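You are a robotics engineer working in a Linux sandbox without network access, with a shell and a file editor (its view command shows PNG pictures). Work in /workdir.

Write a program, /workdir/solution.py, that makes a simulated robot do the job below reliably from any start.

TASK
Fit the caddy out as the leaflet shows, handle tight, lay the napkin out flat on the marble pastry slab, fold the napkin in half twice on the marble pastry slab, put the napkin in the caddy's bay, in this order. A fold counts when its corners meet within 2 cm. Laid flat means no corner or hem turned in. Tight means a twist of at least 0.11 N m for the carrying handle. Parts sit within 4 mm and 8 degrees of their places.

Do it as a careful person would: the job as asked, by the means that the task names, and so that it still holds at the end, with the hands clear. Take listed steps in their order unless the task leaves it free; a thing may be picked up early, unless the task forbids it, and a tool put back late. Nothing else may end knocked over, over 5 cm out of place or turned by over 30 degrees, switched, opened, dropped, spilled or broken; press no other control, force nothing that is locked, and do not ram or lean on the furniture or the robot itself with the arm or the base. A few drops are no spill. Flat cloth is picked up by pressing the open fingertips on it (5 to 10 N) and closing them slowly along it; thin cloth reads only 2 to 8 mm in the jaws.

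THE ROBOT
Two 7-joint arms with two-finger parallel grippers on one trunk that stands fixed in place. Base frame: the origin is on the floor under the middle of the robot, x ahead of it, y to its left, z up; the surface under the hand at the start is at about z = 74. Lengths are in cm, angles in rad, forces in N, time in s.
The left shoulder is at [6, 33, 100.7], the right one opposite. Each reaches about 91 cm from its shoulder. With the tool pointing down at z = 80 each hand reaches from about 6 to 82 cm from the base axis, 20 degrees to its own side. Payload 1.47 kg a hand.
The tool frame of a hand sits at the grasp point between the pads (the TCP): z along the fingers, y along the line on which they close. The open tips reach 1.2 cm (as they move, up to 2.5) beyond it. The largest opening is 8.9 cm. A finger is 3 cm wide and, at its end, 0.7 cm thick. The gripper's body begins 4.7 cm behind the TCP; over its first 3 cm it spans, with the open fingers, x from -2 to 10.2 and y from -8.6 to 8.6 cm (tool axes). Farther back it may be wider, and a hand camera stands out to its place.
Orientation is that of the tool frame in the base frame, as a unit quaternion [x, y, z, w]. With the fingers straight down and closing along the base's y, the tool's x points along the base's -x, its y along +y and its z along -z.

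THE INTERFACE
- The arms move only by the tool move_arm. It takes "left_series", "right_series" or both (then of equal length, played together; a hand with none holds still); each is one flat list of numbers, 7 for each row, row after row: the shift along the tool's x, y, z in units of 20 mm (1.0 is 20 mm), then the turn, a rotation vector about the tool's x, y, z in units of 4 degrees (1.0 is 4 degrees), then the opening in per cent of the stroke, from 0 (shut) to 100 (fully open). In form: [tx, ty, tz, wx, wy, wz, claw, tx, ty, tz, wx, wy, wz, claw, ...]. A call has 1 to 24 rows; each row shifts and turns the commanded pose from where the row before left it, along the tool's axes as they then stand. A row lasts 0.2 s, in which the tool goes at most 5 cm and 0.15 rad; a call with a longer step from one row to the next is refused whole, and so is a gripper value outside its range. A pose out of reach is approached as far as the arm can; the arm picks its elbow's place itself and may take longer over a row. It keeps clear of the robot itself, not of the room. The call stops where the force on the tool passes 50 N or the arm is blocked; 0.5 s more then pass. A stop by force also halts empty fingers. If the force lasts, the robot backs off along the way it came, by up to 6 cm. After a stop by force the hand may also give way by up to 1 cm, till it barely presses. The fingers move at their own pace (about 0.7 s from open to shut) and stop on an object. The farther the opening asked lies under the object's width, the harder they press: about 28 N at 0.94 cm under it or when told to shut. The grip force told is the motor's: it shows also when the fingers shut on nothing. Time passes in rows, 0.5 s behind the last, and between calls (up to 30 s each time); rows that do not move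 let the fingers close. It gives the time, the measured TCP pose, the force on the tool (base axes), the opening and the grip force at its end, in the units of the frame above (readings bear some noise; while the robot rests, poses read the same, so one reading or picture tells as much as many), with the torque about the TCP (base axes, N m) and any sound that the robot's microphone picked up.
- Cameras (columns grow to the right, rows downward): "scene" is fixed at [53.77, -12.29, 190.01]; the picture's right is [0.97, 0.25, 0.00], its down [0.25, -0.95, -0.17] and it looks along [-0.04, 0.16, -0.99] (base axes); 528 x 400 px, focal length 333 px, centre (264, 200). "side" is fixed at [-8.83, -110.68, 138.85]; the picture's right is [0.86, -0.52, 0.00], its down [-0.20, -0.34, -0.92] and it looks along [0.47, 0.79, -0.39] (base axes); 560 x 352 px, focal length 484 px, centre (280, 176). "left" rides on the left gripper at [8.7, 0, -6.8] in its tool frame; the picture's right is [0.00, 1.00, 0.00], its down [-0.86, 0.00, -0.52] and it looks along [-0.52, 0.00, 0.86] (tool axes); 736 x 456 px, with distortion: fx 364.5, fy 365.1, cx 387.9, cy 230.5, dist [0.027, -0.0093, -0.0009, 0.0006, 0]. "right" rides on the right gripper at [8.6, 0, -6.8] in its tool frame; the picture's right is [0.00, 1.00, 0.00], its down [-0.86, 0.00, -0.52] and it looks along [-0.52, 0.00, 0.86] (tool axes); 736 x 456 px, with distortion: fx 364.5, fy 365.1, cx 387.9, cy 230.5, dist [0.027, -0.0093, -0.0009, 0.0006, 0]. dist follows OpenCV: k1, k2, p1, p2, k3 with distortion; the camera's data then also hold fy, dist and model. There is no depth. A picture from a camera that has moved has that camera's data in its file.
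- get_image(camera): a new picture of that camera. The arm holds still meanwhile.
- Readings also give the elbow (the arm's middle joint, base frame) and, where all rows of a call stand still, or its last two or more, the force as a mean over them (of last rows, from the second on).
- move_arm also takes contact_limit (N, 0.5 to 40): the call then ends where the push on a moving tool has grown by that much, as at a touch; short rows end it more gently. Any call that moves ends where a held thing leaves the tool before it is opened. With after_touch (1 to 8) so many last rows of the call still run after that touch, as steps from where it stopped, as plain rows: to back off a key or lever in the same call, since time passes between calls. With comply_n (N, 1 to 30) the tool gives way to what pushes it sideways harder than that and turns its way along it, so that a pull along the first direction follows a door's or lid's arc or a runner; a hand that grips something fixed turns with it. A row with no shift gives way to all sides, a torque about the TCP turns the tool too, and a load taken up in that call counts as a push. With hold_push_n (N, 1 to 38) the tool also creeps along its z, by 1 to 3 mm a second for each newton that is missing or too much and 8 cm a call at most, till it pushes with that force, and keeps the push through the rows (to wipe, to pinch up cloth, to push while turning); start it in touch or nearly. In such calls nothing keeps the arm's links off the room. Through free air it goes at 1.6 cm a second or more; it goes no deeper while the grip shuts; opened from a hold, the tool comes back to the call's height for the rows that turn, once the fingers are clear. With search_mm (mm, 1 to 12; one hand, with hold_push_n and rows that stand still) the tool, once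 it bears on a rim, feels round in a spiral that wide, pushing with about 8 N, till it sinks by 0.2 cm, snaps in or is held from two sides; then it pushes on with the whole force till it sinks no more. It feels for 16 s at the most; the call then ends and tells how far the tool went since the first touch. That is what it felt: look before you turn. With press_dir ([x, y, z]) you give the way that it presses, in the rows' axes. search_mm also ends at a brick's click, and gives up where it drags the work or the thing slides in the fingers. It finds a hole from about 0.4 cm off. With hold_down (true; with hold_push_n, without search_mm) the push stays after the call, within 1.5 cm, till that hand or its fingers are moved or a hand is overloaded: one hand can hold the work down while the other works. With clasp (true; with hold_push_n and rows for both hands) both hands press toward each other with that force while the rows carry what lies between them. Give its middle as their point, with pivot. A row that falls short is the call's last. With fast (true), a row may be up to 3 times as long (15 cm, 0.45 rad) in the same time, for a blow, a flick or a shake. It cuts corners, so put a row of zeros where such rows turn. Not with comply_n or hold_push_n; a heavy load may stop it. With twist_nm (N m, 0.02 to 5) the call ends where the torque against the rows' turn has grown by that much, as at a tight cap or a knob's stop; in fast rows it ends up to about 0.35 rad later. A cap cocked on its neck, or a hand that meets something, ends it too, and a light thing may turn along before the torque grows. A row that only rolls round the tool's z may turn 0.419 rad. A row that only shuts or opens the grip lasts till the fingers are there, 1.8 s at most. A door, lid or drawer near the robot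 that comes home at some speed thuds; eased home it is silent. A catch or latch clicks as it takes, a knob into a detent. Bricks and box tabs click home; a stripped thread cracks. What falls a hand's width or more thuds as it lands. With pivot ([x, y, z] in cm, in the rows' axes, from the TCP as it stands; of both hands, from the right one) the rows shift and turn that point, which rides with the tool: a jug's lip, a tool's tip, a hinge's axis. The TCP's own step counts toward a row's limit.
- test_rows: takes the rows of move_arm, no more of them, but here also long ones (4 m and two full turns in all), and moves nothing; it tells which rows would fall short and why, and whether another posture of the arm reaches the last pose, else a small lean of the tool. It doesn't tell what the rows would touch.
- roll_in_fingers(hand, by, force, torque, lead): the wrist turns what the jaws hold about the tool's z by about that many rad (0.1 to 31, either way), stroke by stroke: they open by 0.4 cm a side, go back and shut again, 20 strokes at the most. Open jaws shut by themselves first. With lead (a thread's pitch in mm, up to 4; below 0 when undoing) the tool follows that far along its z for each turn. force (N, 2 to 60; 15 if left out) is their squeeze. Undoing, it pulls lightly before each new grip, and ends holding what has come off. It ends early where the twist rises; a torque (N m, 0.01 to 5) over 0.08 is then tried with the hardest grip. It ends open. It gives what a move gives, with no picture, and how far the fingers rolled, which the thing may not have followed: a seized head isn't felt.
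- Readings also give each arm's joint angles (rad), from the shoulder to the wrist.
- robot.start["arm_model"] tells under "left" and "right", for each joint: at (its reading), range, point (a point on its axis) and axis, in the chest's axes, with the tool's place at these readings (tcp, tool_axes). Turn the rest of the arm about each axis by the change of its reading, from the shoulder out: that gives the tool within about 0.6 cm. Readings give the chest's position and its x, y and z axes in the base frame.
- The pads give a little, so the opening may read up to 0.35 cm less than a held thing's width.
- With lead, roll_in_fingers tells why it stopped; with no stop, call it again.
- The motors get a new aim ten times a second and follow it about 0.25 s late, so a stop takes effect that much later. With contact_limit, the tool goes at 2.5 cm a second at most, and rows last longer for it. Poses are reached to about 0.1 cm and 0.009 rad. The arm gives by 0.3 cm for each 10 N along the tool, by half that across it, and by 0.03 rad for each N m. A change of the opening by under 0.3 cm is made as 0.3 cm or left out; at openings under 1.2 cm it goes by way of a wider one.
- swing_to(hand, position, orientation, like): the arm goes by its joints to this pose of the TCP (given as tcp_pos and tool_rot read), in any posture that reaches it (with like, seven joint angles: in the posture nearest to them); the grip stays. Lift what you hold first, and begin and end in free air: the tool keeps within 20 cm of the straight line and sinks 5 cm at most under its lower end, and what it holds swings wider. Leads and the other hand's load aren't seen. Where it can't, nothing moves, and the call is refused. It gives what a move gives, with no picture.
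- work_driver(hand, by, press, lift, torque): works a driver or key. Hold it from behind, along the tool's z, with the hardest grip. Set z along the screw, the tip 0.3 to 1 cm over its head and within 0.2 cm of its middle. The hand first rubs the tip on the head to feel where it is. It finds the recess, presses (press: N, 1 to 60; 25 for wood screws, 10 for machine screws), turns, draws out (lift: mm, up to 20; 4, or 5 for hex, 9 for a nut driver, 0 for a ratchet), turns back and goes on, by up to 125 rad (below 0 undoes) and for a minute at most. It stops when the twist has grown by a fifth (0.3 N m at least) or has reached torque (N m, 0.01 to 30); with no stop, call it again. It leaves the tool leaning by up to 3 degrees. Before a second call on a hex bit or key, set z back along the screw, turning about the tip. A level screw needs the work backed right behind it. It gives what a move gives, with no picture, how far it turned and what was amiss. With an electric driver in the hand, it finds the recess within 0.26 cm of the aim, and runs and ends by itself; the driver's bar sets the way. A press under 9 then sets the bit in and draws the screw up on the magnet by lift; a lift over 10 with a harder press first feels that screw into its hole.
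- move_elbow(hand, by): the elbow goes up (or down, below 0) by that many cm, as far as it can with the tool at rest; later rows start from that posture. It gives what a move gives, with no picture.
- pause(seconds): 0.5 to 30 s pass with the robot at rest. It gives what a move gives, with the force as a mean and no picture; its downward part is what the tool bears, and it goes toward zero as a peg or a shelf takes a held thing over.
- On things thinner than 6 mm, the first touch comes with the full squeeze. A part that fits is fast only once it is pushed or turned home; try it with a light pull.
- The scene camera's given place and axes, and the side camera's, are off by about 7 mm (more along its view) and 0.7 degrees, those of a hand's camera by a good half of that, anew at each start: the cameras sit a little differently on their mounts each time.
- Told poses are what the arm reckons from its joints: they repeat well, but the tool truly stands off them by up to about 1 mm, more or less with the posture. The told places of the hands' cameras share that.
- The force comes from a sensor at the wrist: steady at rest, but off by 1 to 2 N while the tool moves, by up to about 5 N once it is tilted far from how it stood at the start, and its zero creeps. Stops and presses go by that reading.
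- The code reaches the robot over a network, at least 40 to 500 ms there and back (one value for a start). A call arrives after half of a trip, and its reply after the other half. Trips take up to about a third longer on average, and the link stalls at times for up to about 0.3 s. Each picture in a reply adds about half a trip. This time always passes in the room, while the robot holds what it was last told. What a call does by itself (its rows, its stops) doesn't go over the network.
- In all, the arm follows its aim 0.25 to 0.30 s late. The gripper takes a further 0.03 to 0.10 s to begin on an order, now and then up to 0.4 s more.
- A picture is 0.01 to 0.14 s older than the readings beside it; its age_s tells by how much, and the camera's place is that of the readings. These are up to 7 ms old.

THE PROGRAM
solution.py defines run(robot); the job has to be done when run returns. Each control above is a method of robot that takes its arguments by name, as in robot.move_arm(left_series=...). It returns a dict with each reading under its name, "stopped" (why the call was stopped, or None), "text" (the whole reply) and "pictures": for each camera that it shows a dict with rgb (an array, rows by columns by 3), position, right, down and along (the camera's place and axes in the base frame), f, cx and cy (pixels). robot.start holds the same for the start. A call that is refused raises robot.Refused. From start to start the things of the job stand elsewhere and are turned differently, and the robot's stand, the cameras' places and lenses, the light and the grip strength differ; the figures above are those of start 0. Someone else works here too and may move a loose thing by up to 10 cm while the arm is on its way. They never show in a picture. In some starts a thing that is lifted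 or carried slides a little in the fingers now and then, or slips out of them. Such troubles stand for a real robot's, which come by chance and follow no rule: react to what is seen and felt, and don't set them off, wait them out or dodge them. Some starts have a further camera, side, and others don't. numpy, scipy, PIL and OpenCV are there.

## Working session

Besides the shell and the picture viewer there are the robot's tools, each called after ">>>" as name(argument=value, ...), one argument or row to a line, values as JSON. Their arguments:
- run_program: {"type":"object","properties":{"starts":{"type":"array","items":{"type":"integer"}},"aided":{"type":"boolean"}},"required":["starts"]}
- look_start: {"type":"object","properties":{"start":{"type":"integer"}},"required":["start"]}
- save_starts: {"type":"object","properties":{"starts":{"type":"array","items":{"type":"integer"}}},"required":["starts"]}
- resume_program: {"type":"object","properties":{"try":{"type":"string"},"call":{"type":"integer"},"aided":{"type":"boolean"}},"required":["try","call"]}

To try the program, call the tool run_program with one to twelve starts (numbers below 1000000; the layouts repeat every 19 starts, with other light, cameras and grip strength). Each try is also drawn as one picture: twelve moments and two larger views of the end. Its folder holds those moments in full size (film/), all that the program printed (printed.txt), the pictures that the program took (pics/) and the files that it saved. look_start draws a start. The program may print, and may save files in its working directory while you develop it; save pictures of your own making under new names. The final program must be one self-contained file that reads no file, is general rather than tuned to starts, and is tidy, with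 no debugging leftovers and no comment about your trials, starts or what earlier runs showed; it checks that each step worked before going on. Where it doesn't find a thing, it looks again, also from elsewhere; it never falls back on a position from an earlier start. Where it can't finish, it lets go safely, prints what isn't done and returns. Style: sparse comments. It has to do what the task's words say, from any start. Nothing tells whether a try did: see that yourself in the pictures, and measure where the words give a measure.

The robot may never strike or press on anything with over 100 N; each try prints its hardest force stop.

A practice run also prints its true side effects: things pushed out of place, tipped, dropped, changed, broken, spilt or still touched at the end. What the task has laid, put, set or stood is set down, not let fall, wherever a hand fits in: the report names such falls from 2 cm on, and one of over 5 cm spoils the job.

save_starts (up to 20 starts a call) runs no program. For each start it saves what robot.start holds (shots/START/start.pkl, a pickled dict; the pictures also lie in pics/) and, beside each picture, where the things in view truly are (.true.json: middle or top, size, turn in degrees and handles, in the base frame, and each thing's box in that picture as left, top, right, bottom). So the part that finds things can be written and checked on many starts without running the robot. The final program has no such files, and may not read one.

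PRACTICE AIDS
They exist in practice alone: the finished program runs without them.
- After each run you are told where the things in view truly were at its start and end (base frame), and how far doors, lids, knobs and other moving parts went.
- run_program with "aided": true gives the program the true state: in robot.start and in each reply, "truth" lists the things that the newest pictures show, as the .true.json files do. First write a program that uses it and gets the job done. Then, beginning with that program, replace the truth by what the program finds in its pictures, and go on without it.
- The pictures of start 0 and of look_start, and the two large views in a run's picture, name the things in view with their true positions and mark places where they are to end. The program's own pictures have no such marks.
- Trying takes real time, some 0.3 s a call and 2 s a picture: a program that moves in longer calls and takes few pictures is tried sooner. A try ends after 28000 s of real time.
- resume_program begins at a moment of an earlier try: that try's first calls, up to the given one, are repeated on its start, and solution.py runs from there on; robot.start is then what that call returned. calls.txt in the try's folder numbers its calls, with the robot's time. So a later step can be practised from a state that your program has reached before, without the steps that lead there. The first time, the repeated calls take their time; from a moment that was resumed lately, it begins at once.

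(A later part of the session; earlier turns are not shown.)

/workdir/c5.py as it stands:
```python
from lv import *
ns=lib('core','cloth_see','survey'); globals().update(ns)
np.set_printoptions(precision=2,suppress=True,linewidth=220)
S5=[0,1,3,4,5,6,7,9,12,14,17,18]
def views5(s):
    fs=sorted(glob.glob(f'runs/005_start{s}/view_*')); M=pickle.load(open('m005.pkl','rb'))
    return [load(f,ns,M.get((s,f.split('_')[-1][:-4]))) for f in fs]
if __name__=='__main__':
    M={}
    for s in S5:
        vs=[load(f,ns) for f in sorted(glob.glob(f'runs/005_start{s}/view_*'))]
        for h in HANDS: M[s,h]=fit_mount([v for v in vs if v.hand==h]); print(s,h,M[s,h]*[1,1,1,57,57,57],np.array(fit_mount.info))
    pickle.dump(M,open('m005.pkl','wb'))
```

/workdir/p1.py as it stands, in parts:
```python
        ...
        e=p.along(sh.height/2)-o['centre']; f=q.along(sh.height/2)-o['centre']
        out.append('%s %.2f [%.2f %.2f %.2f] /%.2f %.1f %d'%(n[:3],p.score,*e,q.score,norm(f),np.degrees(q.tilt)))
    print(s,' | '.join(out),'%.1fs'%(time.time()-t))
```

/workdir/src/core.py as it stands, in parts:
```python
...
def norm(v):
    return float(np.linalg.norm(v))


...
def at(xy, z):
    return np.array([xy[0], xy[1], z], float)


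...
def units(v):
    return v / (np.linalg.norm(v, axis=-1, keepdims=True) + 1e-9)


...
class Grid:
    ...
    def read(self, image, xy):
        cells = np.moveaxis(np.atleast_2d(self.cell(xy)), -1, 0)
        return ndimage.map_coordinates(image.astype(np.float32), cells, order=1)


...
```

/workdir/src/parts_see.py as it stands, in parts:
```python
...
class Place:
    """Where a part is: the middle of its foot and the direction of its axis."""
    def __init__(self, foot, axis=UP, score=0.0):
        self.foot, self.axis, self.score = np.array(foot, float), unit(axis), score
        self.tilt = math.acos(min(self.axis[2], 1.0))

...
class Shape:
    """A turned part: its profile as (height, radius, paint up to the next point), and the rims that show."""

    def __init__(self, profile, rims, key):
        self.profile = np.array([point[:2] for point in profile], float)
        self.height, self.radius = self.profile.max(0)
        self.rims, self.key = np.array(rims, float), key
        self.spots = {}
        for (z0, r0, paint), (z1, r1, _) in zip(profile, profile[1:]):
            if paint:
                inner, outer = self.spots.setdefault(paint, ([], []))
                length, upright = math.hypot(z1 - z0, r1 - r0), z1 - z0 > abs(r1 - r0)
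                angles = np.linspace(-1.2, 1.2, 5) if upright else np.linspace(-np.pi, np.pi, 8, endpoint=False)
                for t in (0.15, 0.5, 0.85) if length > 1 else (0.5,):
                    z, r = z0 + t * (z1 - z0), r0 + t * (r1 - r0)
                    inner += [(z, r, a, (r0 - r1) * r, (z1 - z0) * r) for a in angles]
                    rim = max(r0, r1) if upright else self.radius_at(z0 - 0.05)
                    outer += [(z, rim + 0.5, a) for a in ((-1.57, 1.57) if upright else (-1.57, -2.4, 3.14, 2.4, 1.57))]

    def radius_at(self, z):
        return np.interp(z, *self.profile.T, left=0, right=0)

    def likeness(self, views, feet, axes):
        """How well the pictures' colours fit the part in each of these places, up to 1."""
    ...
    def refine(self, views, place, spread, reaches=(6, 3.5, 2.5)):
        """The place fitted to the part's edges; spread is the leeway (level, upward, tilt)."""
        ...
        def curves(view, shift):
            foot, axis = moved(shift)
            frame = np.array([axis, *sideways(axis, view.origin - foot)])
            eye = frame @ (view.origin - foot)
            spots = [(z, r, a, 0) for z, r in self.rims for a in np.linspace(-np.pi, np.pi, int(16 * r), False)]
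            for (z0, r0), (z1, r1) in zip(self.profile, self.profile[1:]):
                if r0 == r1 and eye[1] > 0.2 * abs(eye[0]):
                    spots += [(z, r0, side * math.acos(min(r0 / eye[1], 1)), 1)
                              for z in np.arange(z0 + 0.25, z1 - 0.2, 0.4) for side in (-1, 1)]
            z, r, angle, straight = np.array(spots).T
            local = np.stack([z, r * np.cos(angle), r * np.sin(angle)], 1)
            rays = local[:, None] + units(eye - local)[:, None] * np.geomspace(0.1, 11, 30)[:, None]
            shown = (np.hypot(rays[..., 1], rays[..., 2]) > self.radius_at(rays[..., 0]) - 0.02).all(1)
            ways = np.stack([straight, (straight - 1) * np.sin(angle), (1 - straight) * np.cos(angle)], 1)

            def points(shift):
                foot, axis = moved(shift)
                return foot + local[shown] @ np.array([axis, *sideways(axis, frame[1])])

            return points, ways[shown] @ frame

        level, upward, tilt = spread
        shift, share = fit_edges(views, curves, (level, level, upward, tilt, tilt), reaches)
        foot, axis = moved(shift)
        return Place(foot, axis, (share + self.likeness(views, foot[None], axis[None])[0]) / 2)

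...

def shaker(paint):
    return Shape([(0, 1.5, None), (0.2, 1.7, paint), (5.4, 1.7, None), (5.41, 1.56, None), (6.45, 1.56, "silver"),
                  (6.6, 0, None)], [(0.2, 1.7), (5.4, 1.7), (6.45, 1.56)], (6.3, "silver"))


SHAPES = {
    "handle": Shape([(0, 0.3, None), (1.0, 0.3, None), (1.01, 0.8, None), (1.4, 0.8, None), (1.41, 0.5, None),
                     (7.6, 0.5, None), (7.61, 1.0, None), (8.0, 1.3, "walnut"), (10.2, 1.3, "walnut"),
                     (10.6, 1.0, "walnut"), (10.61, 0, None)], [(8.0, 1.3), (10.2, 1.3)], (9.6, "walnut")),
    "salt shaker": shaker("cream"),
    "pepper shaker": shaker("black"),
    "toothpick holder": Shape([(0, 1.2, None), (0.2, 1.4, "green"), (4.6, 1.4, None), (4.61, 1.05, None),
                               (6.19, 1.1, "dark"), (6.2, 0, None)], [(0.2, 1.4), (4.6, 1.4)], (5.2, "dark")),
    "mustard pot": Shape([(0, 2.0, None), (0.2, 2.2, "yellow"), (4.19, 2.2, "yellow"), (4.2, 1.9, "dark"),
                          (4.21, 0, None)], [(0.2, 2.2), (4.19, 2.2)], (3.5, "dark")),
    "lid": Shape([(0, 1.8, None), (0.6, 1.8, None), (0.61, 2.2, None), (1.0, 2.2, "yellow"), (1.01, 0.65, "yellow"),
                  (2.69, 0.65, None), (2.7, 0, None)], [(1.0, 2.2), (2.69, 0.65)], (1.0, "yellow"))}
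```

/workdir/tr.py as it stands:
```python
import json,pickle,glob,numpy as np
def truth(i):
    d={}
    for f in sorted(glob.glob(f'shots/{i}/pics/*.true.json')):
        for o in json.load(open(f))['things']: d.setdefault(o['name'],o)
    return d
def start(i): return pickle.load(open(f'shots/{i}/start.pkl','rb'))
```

View /workdir/v/a.png

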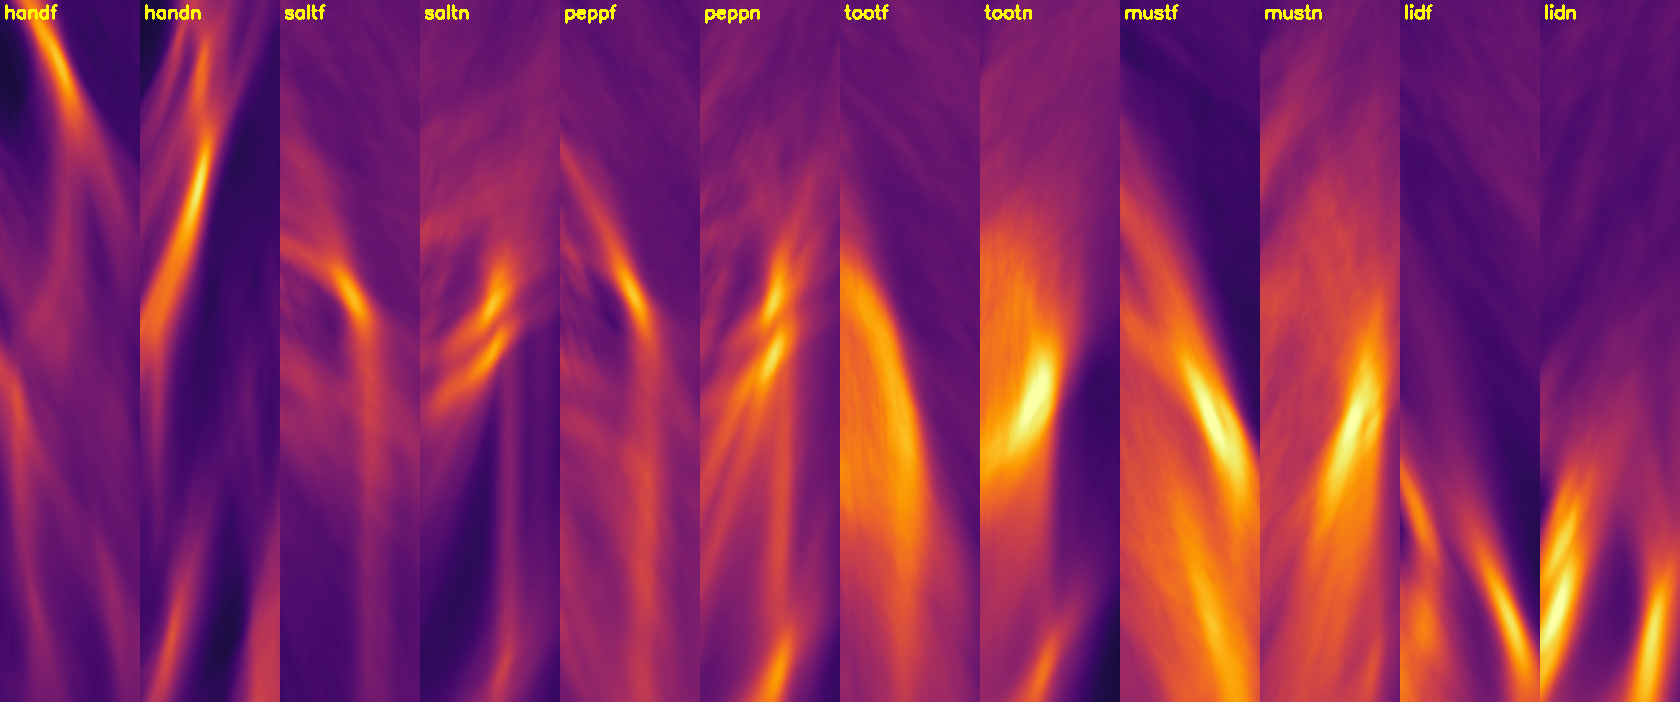

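```bash
cd /workdir && python3 - <<'E'
s=open('src/parts_see.py').read()
a=s.index('def shaker(paint)')
s=s[:a]+'''def shaker(paint):
    return Shape([(0.08, 1.68, paint), (5.0, 1.68, None), (5.3, 1.48, None), (6.22, 1.48, "silver"), (6.6, 0, None)],
                 [(5.3, 1.48), (6.22, 1.48)], (6.2, "silver"))


SHAPES = {
    "handle": Shape([(0, 0.3, None), (0.8, 0.3, None), (0.801, 0.8, None), (1.15, 0.8, None), (1.151, 0.47, None),
                     (7.7, 0.47, None), (8.1, 1.27, "walnut"), (10.1, 1.27, "walnut"), (10.6, 0.9, "walnut"),
                     (10.601, 0, None)], [], (9.4, "walnut")),
    "salt shaker": shaker("cream"),
    "pepper shaker": shaker("black"),
    "toothpick holder": Shape([(0.08, 1.37, "green"), (4.6, 1.37, None), (4.601, 1.0, None), (6.0, 0.95, "dark"),
                               (6.2, 0, None)], [(4.6, 1.14)], (5.2, "dark"), 4.6),
    "mustard pot": Shape([(0.08, 2.18, "yellow"), (4.18, 2.18, "yellow"), (4.19, 1.87, "dark"), (4.2, 0, None)],
                         [(4.19, 1.87)], (3.8, "dark"), 4.0),
    "lid": Shape([(0, 1.8, None), (0.6, 1.8, None), (0.601, 2.2, None), (0.85, 2.17, "yellow"), (1.0, 0.52, None),
                  (2.65, 0.52, None), (2.7, 0, None)], [(2.65, 0.52)], (1.0, "yellow"))}
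'''
s=s.replace('''    def __init__(self, profile, rims, key):''','''    def __init__(self, profile, rims, key, crisp=99.0):''')
s=s.replace('''self.rims, self.key = np.array(rims, float), key''','''self.rims, self.key, self.crisp = rims, key, crisp''')
a=s.index('            spots = [(z, r, a, 0)'); b=s.index('            ways = np.stack([straight')
s=s[:a]+'''            rings = {(z, r) for z, r in self.profile if z <= self.crisp} | set(self.rims)
            spots = [(z, r, a, 0, (z, r) in self.rims) for z, r in sorted(rings)
                     for a in np.linspace(-np.pi, np.pi, int(16 * r), False)]
            for (z0, r0), (z1, r1) in zip(self.profile, self.profile[1:]):
                if r0 == r1 and eye[1] > 0.3 * abs(eye[0]):
                    spots += [(z, r0, side * math.acos(min(r0 / eye[1], 1)), 1, 0)
                              for z in np.arange(z0 + 0.25, z1 - 0.2, 0.5) for side in (-1, 1)]
            z, r, angle, straight, inner = np.array(spots).T
            local = np.stack([z, r * np.cos(angle), r * np.sin(angle)], 1)
            rays = local[:, None] + units(eye - local)[:, None] * np.outer((1, -1), np.geomspace(0.1, 11, 30)).reshape(-1, 1)
            free = np.hypot(rays[..., 1], rays[..., 2]) > self.radius_at(rays[..., 0]) - 0.015
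            shown = free[:, :30].all(1) & (free[:, 30:].all(1) | (inner > 0))
'''+s[b:]
s=s.replace('''        return Place(foot, axis, (share + self.likeness(views, foot[None], axis[None])[0]) / 2)''','''        like = self.likeness(views, foot[None], axis[None])[0]
        place = Place(foot, axis, (share + like) / 2); place.info = share, like
        return place''')
open('src/parts_see.py','w').write(s)
s=open('p1.py').read()
s=s.replace("out.append('%s %.2f [%.2f %.2f %.2f] /%.2f %.1f %d'%(n[:3],p.score,*e,q.score,norm(f),np.degrees(q.tilt)))","r=sh.refine(V,Place(at(o['centre'],o['foot_top_z'][0])),(0.1,0.1,0.002)); out.append('%s T%.2f,%.2f P%.2f,%.2f [%.1f %.1f %.1f]'%(n[:3],*r.info,*p.info,*e))")
open('p1.py','w').write(s)
E
python3 p1.py
```

```text
0 han T0.81,0.76 P0.33,0.84 [2.8 -33.5 -0.8] | sal T0.67,0.85 P0.25,0.98 [25.1 -20.6 -0.1] | pep T0.70,0.88 P0.72,0.88 [-0.1 -0.0 -0.4] | too T0.61,0.84 P0.60,0.82 [0.0 0.0 -0.5] | mus T0.73,0.79 P0.77,0.78 [-0.1 0.1 -0.2] | lid T0.75,0.92 P0.74,0.91 [-0.0 0.1 -0.2] 1.8s
1 han T0.51,0.69 P0.29,0.96 [16.1 -18.8 -2.2] | sal T0.62,0.95 P0.32,0.84 [38.1 7.0 1.3] | pep T0.56,0.71 P0.60,0.71 [0.1 0.2 -0.7] | too T0.50,0.51 P0.59,0.49 [-0.1 0.2 -0.7] | mus T0.50,0.62 P0.54,0.63 [-0.1 0.2 -0.4] | lid T0.58,0.77 P0.38,0.84 [25.0 4.0 -1.0] 1.8s
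3 han T0.93,0.73 P0.94,0.72 [-0.0 -0.0 -0.2] | sal T0.81,0.85 P0.24,0.95 [40.3 -12.3 0.0] | pep T0.77,0.74 P0.78,0.74 [-0.2 -0.1 -0.2] | too T0.64,0.52 P0.73,0.50 [-0.1 -0.1 -0.6] | mus T0.79,0.67 P0.87,0.64 [-0.1 -0.0 -0.7] | lid T0.95,0.90 P0.96,0.90 [-0.1 -0.1 -0.2] 1.8s
4 han T0.51,0.69 P0.54,0.75 [0.1 0.0 -0.0] | sal T0.59,0.95 P0.06,0.98 [41.3 -4.6 0.8] | pep T0.54,0.73 P0.56,0.74 [-0.1 0.0 0.1] | too T0.50,0.50 P0.51,0.49 [0.1 0.1 0.0] | mus T0.52,0.71 P0.57,0.68 [-0.2 0.2 -0.4] | lid T0.50,0.81 P0.56,0.83 [-0.2 0.2 0.2] 1.8s
5 han T0.77,0.68 P0.80,0.69 [0.2 0.1 -0.1] | sal T0.70,0.90 P0.71,0.91 [-0.1 -0.0 -0.3] | pep T0.65,0.80 P0.65,0.80 [-0.0 -0.0 -0.1] | too T0.60,0.64 P0.69,0.60 [0.0 -0.1 -0.6] | mus T0.64,0.87 P0.68,0.86 [0.2 0.1 -0.5] | lid T0.81,0.89 P0.78,0.90 [0.1 -0.1 -0.1] 1.8s
6 han T0.79,0.67 P0.86,0.67 [0.1 0.1 -0.4] | sal T0.63,0.94 P0.28,0.96 [44.3 -13.3 -0.9] | pep T0.40,0.38 P0.34,0.41 [0.4 0.5 1.3] | too T0.53,0.57 P0.67,0.54 [-0.1 -0.1 -1.0] | mus T0.68,0.68 P0.70,0.66 [-0.1 -0.2 0.1] | lid T0.74,0.92 P0.86,0.90 [0.1 -0.2 -0.6] 1.7s
7 han T0.37,0.61 P0.29,0.62 [3.1 -33.2 0.3] | sal T0.63,0.91 P0.17,0.98 [43.2 -13.2 -1.0] | pep T0.49,0.88 P0.61,0.88 [-0.3 0.2 -0.7] | too T0.49,0.57 P0.64,0.51 [-0.0 0.1 -0.7] | mus T0.50,0.38 P0.51,0.63 [-0.2 0.3 -0.4] | lid T0.53,0.91 P0.71,0.90 [0.1 0.0 -0.8] 1.7s
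9 han T0.85,0.68 P0.94,0.67 [0.2 0.0 -0.4] | sal T0.74,0.97 P0.78,0.97 [-0.1 -0.1 -0.4] | pep T0.69,0.73 P0.72,0.74 [0.1 0.1 -0.6] | too T0.65,0.61 P0.75,0.60 [-0.1 -0.1 -0.8] | mus T0.76,0.73 P0.81,0.72 [0.1 0.1 -0.7] | lid T0.86,0.81 P0.94,0.81 [0.2 -0.1 -0.5] 1.7s
12 han T0.95,0.63 P0.35,0.76 [3.6 -32.8 -0.0] | sal T0.75,0.94 P0.21,0.97 [27.4 -18.4 1.0] | pep T0.73,0.86 P0.80,0.86 [-0.3 0.0 -0.4] | too T0.62,0.65 P0.73,0.61 [-0.1 -0.0 -0.5] | mus T0.83,0.78 P0.86,0.77 [-0.1 0.1 -0.3] | lid T0.91,0.88 P0.93,0.87 [-0.0 0.1 -0.1] 1.7s
14 han T0.86,0.70 P0.22,0.98 [8.4 -37.7 -1.8] | sal T0.74,0.97 P0.13,0.58 [27.5 -18.2 0.6] | pep T0.61,0.89 P0.64,0.91 [-0.3 0.2 -0.5] | too T0.58,0.87 P0.63,0.86 [0.0 0.1 -0.5] | mus T0.64,0.72 P0.67,0.72 [-0.2 0.2 -0.4] | lid T0.79,0.87 P0.84,0.87 [-0.1 0.1 -0.4] 1.7s
17 han T0.71,0.65 P0.16,0.96 [15.1 -16.2 -0.1] | sal T0.80,0.98 P0.09,0.98 [41.4 -8.5 0.7] | pep T0.71,0.88 P0.70,0.87 [0.1 0.0 -0.2] | too T0.66,0.78 P0.67,0.80 [0.2 0.0 -0.2] | mus T0.59,0.73 P0.63,0.73 [0.1 0.1 -0.4] | lid T0.82,0.82 P0.81,0.83 [0.1 -0.0 -0.0] 1.7s
18 han T0.48,0.82 P0.16,0.64 [16.2 -17.4 -0.8] | sal T0.49,0.85 P0.30,0.85 [35.6 -14.7 0.6] | pep T0.56,0.83 P0.64,0.85 [-0.5 0.0 -0.4] | too T0.52,0.65 P0.55,0.65 [-0.1 -0.2 -0.8] | mus T0.51,0.24 P0.41,0.59 [1.6 -0.2 -0.8] | lid T0.50,0.86 P0.59,0.86 [0.2 -0.3 -1.3] 1.7s
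```

```bash
cd /workdir && ls runs/006_start3 runs/003_start20 | head -30; cat runs/006_start3/printed.txt | cut -c1-420 | head -30; grep -h '!' runs/007*/log.txt | cut -c1-260 | sed 's/^\[[0-9/]*\]//' | sort | uniq | head -30
```

```text
runs/003_start20:
calls.txt
film
film.png
pics
printed.txt
solution.py

runs/006_start3:
calls.txt
film
film.png
log.txt
pics
printed.txt
solution.py
view_001_right.pkl
view_002_right.pkl
view_003_right.pkl
view_004_right.pkl
view_005_right.pkl
view_006_right.pkl
view_007_right.pkl
view_008_right.pkl
view_009_right.pkl
view_010_right.pkl
view_011_right.pkl
view_012_right.pkl
   ! left hand out of reach, approached as far as the arm can: row 12 (row 12: the arm is stretched; short by 0.5 cm and 0.035 rad)
   ! left hand out of reach, approached as far as the arm can: row 12 (row 12: the arm is stretched; short by 0.6 cm and 0.052 rad)
   ! left hand out of reach, approached as far as the arm can: row 13 (row 13: the arm is stretched; short by 0.5 cm and 0.035 rad)
   ! left hand out of reach, approached as far as the arm can: row 13 (row 13: the arm is stretched; short by 1.6 cm and 0.122 rad)
   ! left hand out of reach, approached as far as the arm can: row 14 (row 14: the arm is stretched; short by 0.5 cm and 0.035 rad)
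   ! left hand out of reach, approached as far as the arm can: row 14 (row 14: the arm is stretched; short by 0.8 cm and 0.07 rad)
   ! left hand out of reach, approached as far as the arm can: row 14 (row 14: the arm is stretched; short by 1.3 cm and 0.105 rad)
   ! right hand out of reach, approached as far as the arm can: row 1 (row 1: joint 4 at its end (1 is at the shoulder); short by 0.6 cm and 0.0 rad)
   ! right hand out of reach, approached as far as the arm can: row 1 (row 1: joint 4 at its end (1 is at the shoulder); short by 3.7 cm and 0.087 rad)
   ! right hand out of reach, approached as far as the arm can: row 1 (row 1: the arm would meet the robot's body; short by 0.9 cm and 0.017 rad)
   ! right hand out of reach, approached as far as the arm can: row 1 (row 1: the arm would meet the robot's body; short by 1.4 cm and 0.0 rad)
   ! right hand out of reach, approached as far as the arm can: row 1 (row 1: the arm would meet the robot's body; short by 4.4 cm and 0.017 rad)
   ! right hand out of reach, approached as far as the arm can: row 17 (row 17: joint 2, 4 at its end (1 is at the shoulder); short by 1.1 cm and 0.0 rad)
   ! right hand out of reach, approached as far as the arm can: row 19 (row 19: the arm would meet the robot's body; short by 1.1 cm and 0.0 rad)
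   ! right hand out of reach, approached as far as the arm can: row 2 (row 2: the arm would meet the robot's body; short by 0.8 cm and 0.0 rad)
   ! stopped in row 4 (left hand): the held thing left the tool; the commanded pose is now the measured one
   ! stopped in row 4 (right hand): the force on the tool passed its limit at 50 N (the readings are from after the stop); the commanded pose is now the measured one
   ! stopped in row 4 (right hand): the force on the tool passed its limit at 68 N (the readings are from after the stop); the commanded pose is now the measured one
   ! stopped in row 5 (right hand): the force on the tool passed its limit at 50 N (the readings are from after the stop); the commanded pose is now the measured one
   ! stopped in row 6 (right hand): the arm was blocked; the commanded pose is now the measured one
   ! stopped in row 9 (right hand): the held thing left the tool; the commanded pose is now the measured one
   ! stops so far: 1
   ! stops so far: 1, the hardest at 50 N
   ! stops so far: 1, the hardest at 68 N
   ! stops so far: 2, the hardest at 50 N
```

```bash
cd /workdir && python3 -c "
from tr import *
for i in range(19):
    t=truth(i); s=np.array(t['marble pastry slab']['top'][:2]); n=t.get('napkin')
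    print(i,'nap',(np.array(n['centre'][:2])-s).round(0) if n else None, n and n['lies_open'],'parts-caddy',[ (np.array(t[k]['centre'][:2])-t['table caddy']['centre'][:2]).round(0).astype(int).tolist() for k in ('carrying handle','salt shaker','pepper shaker','toothpick holder','mustard pot','mustard pot lid') if k in t])
print(start(0)['text'][:1500])
"; grep -l test_rows runs/*/calls.txt; tail -5 runs/007_start8/calls.txt | cut -c1-300
```

```text
0 nap [10. -7.] 0.31 parts-caddy [[4, 25], [-3, 28], [-20, 10], [5, 19], [-9, 25], [-2, 19]]
1 nap [ 14. -11.] 0.26 parts-caddy [[9, 27], [-13, 22], [0, 31], [1, 23], [-6, 32], [7, 21]]
2 nap [16. -8.] 0.26 parts-caddy [[9, 25], [-14, 18], [-12, 24], [-4, 18], [-2, 27], [11, 18]]
3 nap [12. -5.] 0.26 parts-caddy [[13, 26], [-9, 19], [-7, 27], [-1, 19], [2, 28], [7, 20]]
4 nap [ 14. -10.] 0.27 parts-caddy [[8, 30], [-15, 17], [-17, 27], [-3, 19], [-5, 28], [8, 22]]
5 nap [15.  4.] 0.3 parts-caddy [[8, 23], [-13, 16], [-10, 22], [-6, 16], [2, 25], [2, 17]]
6 nap [15. -9.] 0.26 parts-caddy [[9, 25], [-14, 18], [-13, 32], [-5, 18], [-1, 26], [10, 18]]
7 nap [12. -2.] 0.28 parts-caddy [[8, 26], [-13, 17], [-17, 25], [-6, 18], [-8, 29], [0, 18]]
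8 nap [19. -0.] 0.31 parts-caddy [[10, 25], [-14, 19], [-13, 24], [-4, 18], [1, 26], [4, 19]]
9 nap [19. -3.] 0.27 parts-caddy [[12, 29], [-9, 27], [7, 31], [-1, 21], [0, 31], [11, 22]]
10 nap [ 8. -6.] 0.27 parts-caddy [[10, 31], [-14, 20], [12, 23], [-4, 23], [-13, 31], [4, 24]]
11 nap [10. -3.] 0.26 parts-caddy [[12, 24], [-13, 20], [-8, 26], [-2, 18], [1, 26], [6, 18]]
12 nap [17. -8.] 0.26 parts-caddy [[6, 26], [0, 25], [-16, 25], [-5, 17], [-6, 24], [1, 19]]
13 nap [ 15. -13.] 0.28 parts-caddy [[11, 25], [-11, 20], [-8, 28], [-4, 16], [5, 28], [5, 18]]
14 nap [11. -7.] 0.28 parts-caddy [[10, 29], [0, 31], [-14, 28], [11, 21], [-7, 29], [4, 22]]
15 nap [12. -7.] 0.27 parts-caddy [[10, 29], [-6, 30], [13, 22], [-1, 18], [1, 31], [4, 23]]
16 nap [16. -8.] 0.29 parts-caddy [[6, 26], [0, 26], [-16, 19], [-6, 17], [-8, 26], [0, 19]]
17 nap [15. -9.] 0.28 parts-caddy [[9, 25], [-14, 19], [-12, 24], [10, 18], [2, 28], [-5, 18]]
18 nap [10. -6.] 0.29 parts-caddy [[10, 25], [-7, 27], [-14, 26], [-3, 16], [16, 18], [4, 18]]
time_s: 0.0
left_tcp_pos: [38.5, 25.71, 108.29]
left_tool_rot: [0.001, 1.0, 0.002, 0.0]
left_ft_force: [0.0, 0.0, 0.0]
left_wrist_torque: [0.0, 0.0, 0.0]
left_gripper_width: 8.88
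left_grip_force: 0.1
left_joint angles: [1.253, -0.719, -0.695, 2.145, -0.438, 1.588, -2.457]
left_elbow: [4.1, 49.51, 125.4]
right_tcp_pos: [37.78, -10.36, 107.49]
right_tool_rot: [-0.003, 1.0, 0.0, 0.002]
right_ft_force: [0.0, 0.0, 0.0]
right_wrist_torque: [0.0, 0.0, 0.0]
right_gripper_width: 8.88
right_grip_force: 0.1
right_joint angles: [0.888, -0.312, -0.225, 2.04, -0.072, 1.403, -2.461]
right_elbow: [4.3, -36.89, 130.2]
chest position: [0.01, 0.0, 100.7]
chest axes: [[1.0, 0.0004, 0.0], [-0.0004, 1.0, 0.0], [0.0, 0.0, 1.0]]
85 230.2 s move_arm
86 232.9 s move_arm
87 237.0 s move_arm
88 238.3 s pause
89 238.6 s get_image
```

```bash
cd /workdir && python3 -c "
from tr import *
for i in range(19):
    t=truth(i); S=start(i); sh=np.array(S['chest position'])+S['arm_model']['left']['point'][0]
    print(i,sh.round(1),[ int(np.linalg.norm(np.array(t[k]['centre'][:2])-sh[:2])) for k in ('carrying handle','salt shaker','pepper shaker','toothpick holder','mustard pot','mustard pot lid') if k in t], S['left_tcp_pos'],S['right_tcp_pos'])
print(start(0)['arm_model']['left'])
"; cat runs/003_start20/printed.txt | cut -c1-600 | head -20; grep -h '!' runs/005*/log.txt | cut -c1-200 | head
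```

```text
0 [  6.   33.  100.7] [48, 42, 24, 48, 35, 42] [38.5, 25.71, 108.29] [37.78, -10.36, 107.49]
1 [  6.   33.  100.7] [48, 26, 39, 40, 34, 46] [43.71, 15.28, 104.17] [41.58, -20.41, 108.13]
2 [  6.   33.  100.7] [42, 18, 22, 28, 32, 43] [37.51, 27.15, 107.51] [37.97, -9.71, 108.01]
3 [  6.   33.  100.7] [51, 30, 31, 37, 40, 45] [43.52, 15.64, 100.99] [44.6, -25.14, 109.33]
4 [  6.   33.  100.7] [52, 31, 28, 43, 40, 54] [37.76, 10.43, 107.16] [43.43, -23.94, 102.3]
5 [  6.   33.  100.7] [58, 36, 40, 44, 52, 52] [31.96, 63.56, 105.19] [45.37, -9.11, 100.55]
6 [  6.   33.  100.7] [44, 20, 28, 29, 34, 43] [37.74, 26.79, 110.36] [44.63, -12.29, 100.98]
7 [  6.   33.  100.7] [49, 28, 25, 35, 35, 41] [40.17, 23.01, 105.69] [44.15, -13.87, 100.34]
8 [  6.   33.  100.7] [53, 28, 29, 38, 44, 46] [41.32, 20.87, 105.75] [44.12, -14.06, 100.12]
9 [  6.   33.  100.7] [41, 19, 36, 28, 30, 39] [43.12, 16.8, 106.97] [43.97, -14.36, 104.89]
10 [  6.   33.  100.7] [48, 26, 51, 35, 26, 43] [37.46, 11.43, 108.84] [40.59, -22.15, 105.12]
11 [  6.   33.  100.7] [54, 29, 34, 40, 43, 48] [41.96, 19.57, 102.31] [43.33, -16.34, 104.5]
12 [  6.   33.  100.7] [43, 37, 23, 30, 31, 36] [41.8, 36.65, 109.46] [45.29, -9.61, 102.67]
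13 [  6.   33.  100.7] [44, 21, 27, 28, 39, 37] [34.47, 18.6, 110.37] [38.29, -8.17, 108.78]
14 [  6.   33.  100.7] [45, 36, 23, 44, 29, 37] [44.25, 29.89, 105.3] [39.03, -3.21, 106.51]
15 [  6.   33.  100.7] [58, 41, 60, 47, 49, 52] [43.61, 15.43, 103.2] [42.01, -19.39, 103.59]
16 [  6.   33.  100.7] [40, 34, 18, 28, 26, 34] [42.58, 18.08, 101.76] [49.53, -28.03, 101.36]
17 [  6.   33.  100.7] [45, 21, 25, 43, 39, 29] [16.5, 71.68, 100.73] [38.33, -7.98, 106.64]
18 [  6.   33.  100.7] [53, 37, 30, 39, 58, 47] [41.26, 20.91, 108.22] [44.37, -13.15, 103.22]
{'at': [1.25332, -0.7182, -0.69516, 2.14484, -0.4379, 1.5879, -2.45777], 'range': [[-3.05433, 3.05433], [-2.02458, 2.05949], [-3.05433, 3.05433], [-0.05236, 3.15905], [-3.05433, 3.05433], [-1.65806, 3.10669], [-3.05433, 3.05433]], 'point': [[6.0, 33.0, 0.0], [6.0, 33.0, 0.0], [-0.02, 51.32, 22.06], [4.12, 49.48, 24.71], [32.62, 30.41, 32.27], [32.62, 30.41, 32.27], [38.51, 25.63, 22.56]], 'axis': [[0.0, 0.0, -1.0], [0.95, 0.3122, 0.0], [0.2055, -0.6252, -0.753], [0.5789, 0.698, -0.4215], [-0.7742, 0.6328, -0.0155], [0.6328, 0.7743, 0.0028], [-0.0006, -0.0031, 1.0]], 'slides': [False, False, False, False, False, False, False], 'tcp': [38.52, 25.68, 7.58], 'tool_axes': [[-1.0, 0.0014, -0.0006], [0.0014, 1.0, 0.0031], [0.0006, 0.0031, -1.0]]}
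touch 100 6.9 [39.97, -24.93, 75.23] [0.2, -0.2, 0.9] 8.87 0.5 stopped in row 13 (right hand): the force on the tool changed by as much as was asked; the commanded pose now lies on the row's line, as far along as the tool got real 13.8
   rest 8.0 [40.03, -25.0, 75.25] [0.0, -0.1, 0.3] 8.87 0.1 None real 16.1
touch 80 13.5 [39.95, -25.01, 75.83] [0.2, 0.0, 1.1] 7.13 0.2 stopped in row 10 (right hand): the force on the tool changed by as much as was asked; the commanded pose now lies on the row's line, as far along as the tool got real 26.2
   rest 14.6 [39.95, -25.01, 75.83] [0.7, -0.1, 1.1] 7.13 0.4 None real 28.5
touch 60 19.8 [40.04, -24.94, 76.25] [-0.3, 0.3, 1.7] 5.31 0.0 stopped in row 10 (right hand): the force on the tool changed by as much as was asked; the commanded pose now lies on the row's line, as far along as the tool got real 37.6
   rest 21.0 [40.04, -24.94, 76.25] [0.3, 0.4, 1.4] 5.31 0.0 None real 39.9
touch 40 25.9 [39.99, -25.0, 76.44] [0.0, -0.1, 0.7] 3.51 0.1 stopped in row 8 (right hand): the force on the tool changed by as much as was asked; the commanded pose now lies on the row's line, as far along as the tool got real 48.2
   rest 27.1 [39.99, -25.01, 76.44] [0.1, 0.1, 0.4] 3.51 0.6 None real 50.7
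touch 20 31.4 [39.98, -24.94, 76.52] [-0.1, 0.0, 0.5] 1.71 0.0 stopped in row 8 (right hand): the force on the tool changed by as much as was asked; the commanded pose now lies on the row's line, as far along as the tool got real 57.4
   rest 32.5 [39.97, -24.95, 76.52] [0.3, 0.0, 0.5] 1.71 0.1 None real 59.9
touch 0 37.5 [40.08, -24.97, 76.42] [0.2, 0.2, 0.2] 0.0 17.4 stopped in row 9 (right hand): the force on the tool changed by as much as was asked; the commanded pose now lies on the row's line, as far along as the tool got real 67.9
   rest 38.7 [40.06, -24.97, 76.42] [0.2, -0.1, 0.3] 0.0 17.1 None real 69.6
time_s: 38.7
left_tcp_pos: [41.52, 20.5, 108.98]
left_tool_rot: [0.001, 1.0, 0.001, 0.0]
left_ft_force: [0.1, 0.0, 0.0]
left_mean force: [0.1, 0.02, 0.05]
left_wrist_torque: [0.0, 0.03, -0.01]
left_gripper_width: 8.87
left_grip_force: 0.1
[30/74]   ! left hand out of reach, approached as far as the arm can: row 12 (row 12: the arm is stretched; short by 0.6 cm and 0.035 rad)
[32/76]   ! left hand out of reach, approached as far as the arm can: row 13 (row 13: the arm is stretched; short by 1.4 cm and 0.122 rad)
[30/56]   ! left hand out of reach, approached as far as the arm can: row 14 (row 14: the arm is stretched; short by 0.5 cm and 0.035 rad)
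[36/87]   ! left hand out of reach, approached as far as the arm can: row 14 (row 14: the arm is stretched; short by 0.4 cm and 0.035 rad)
```

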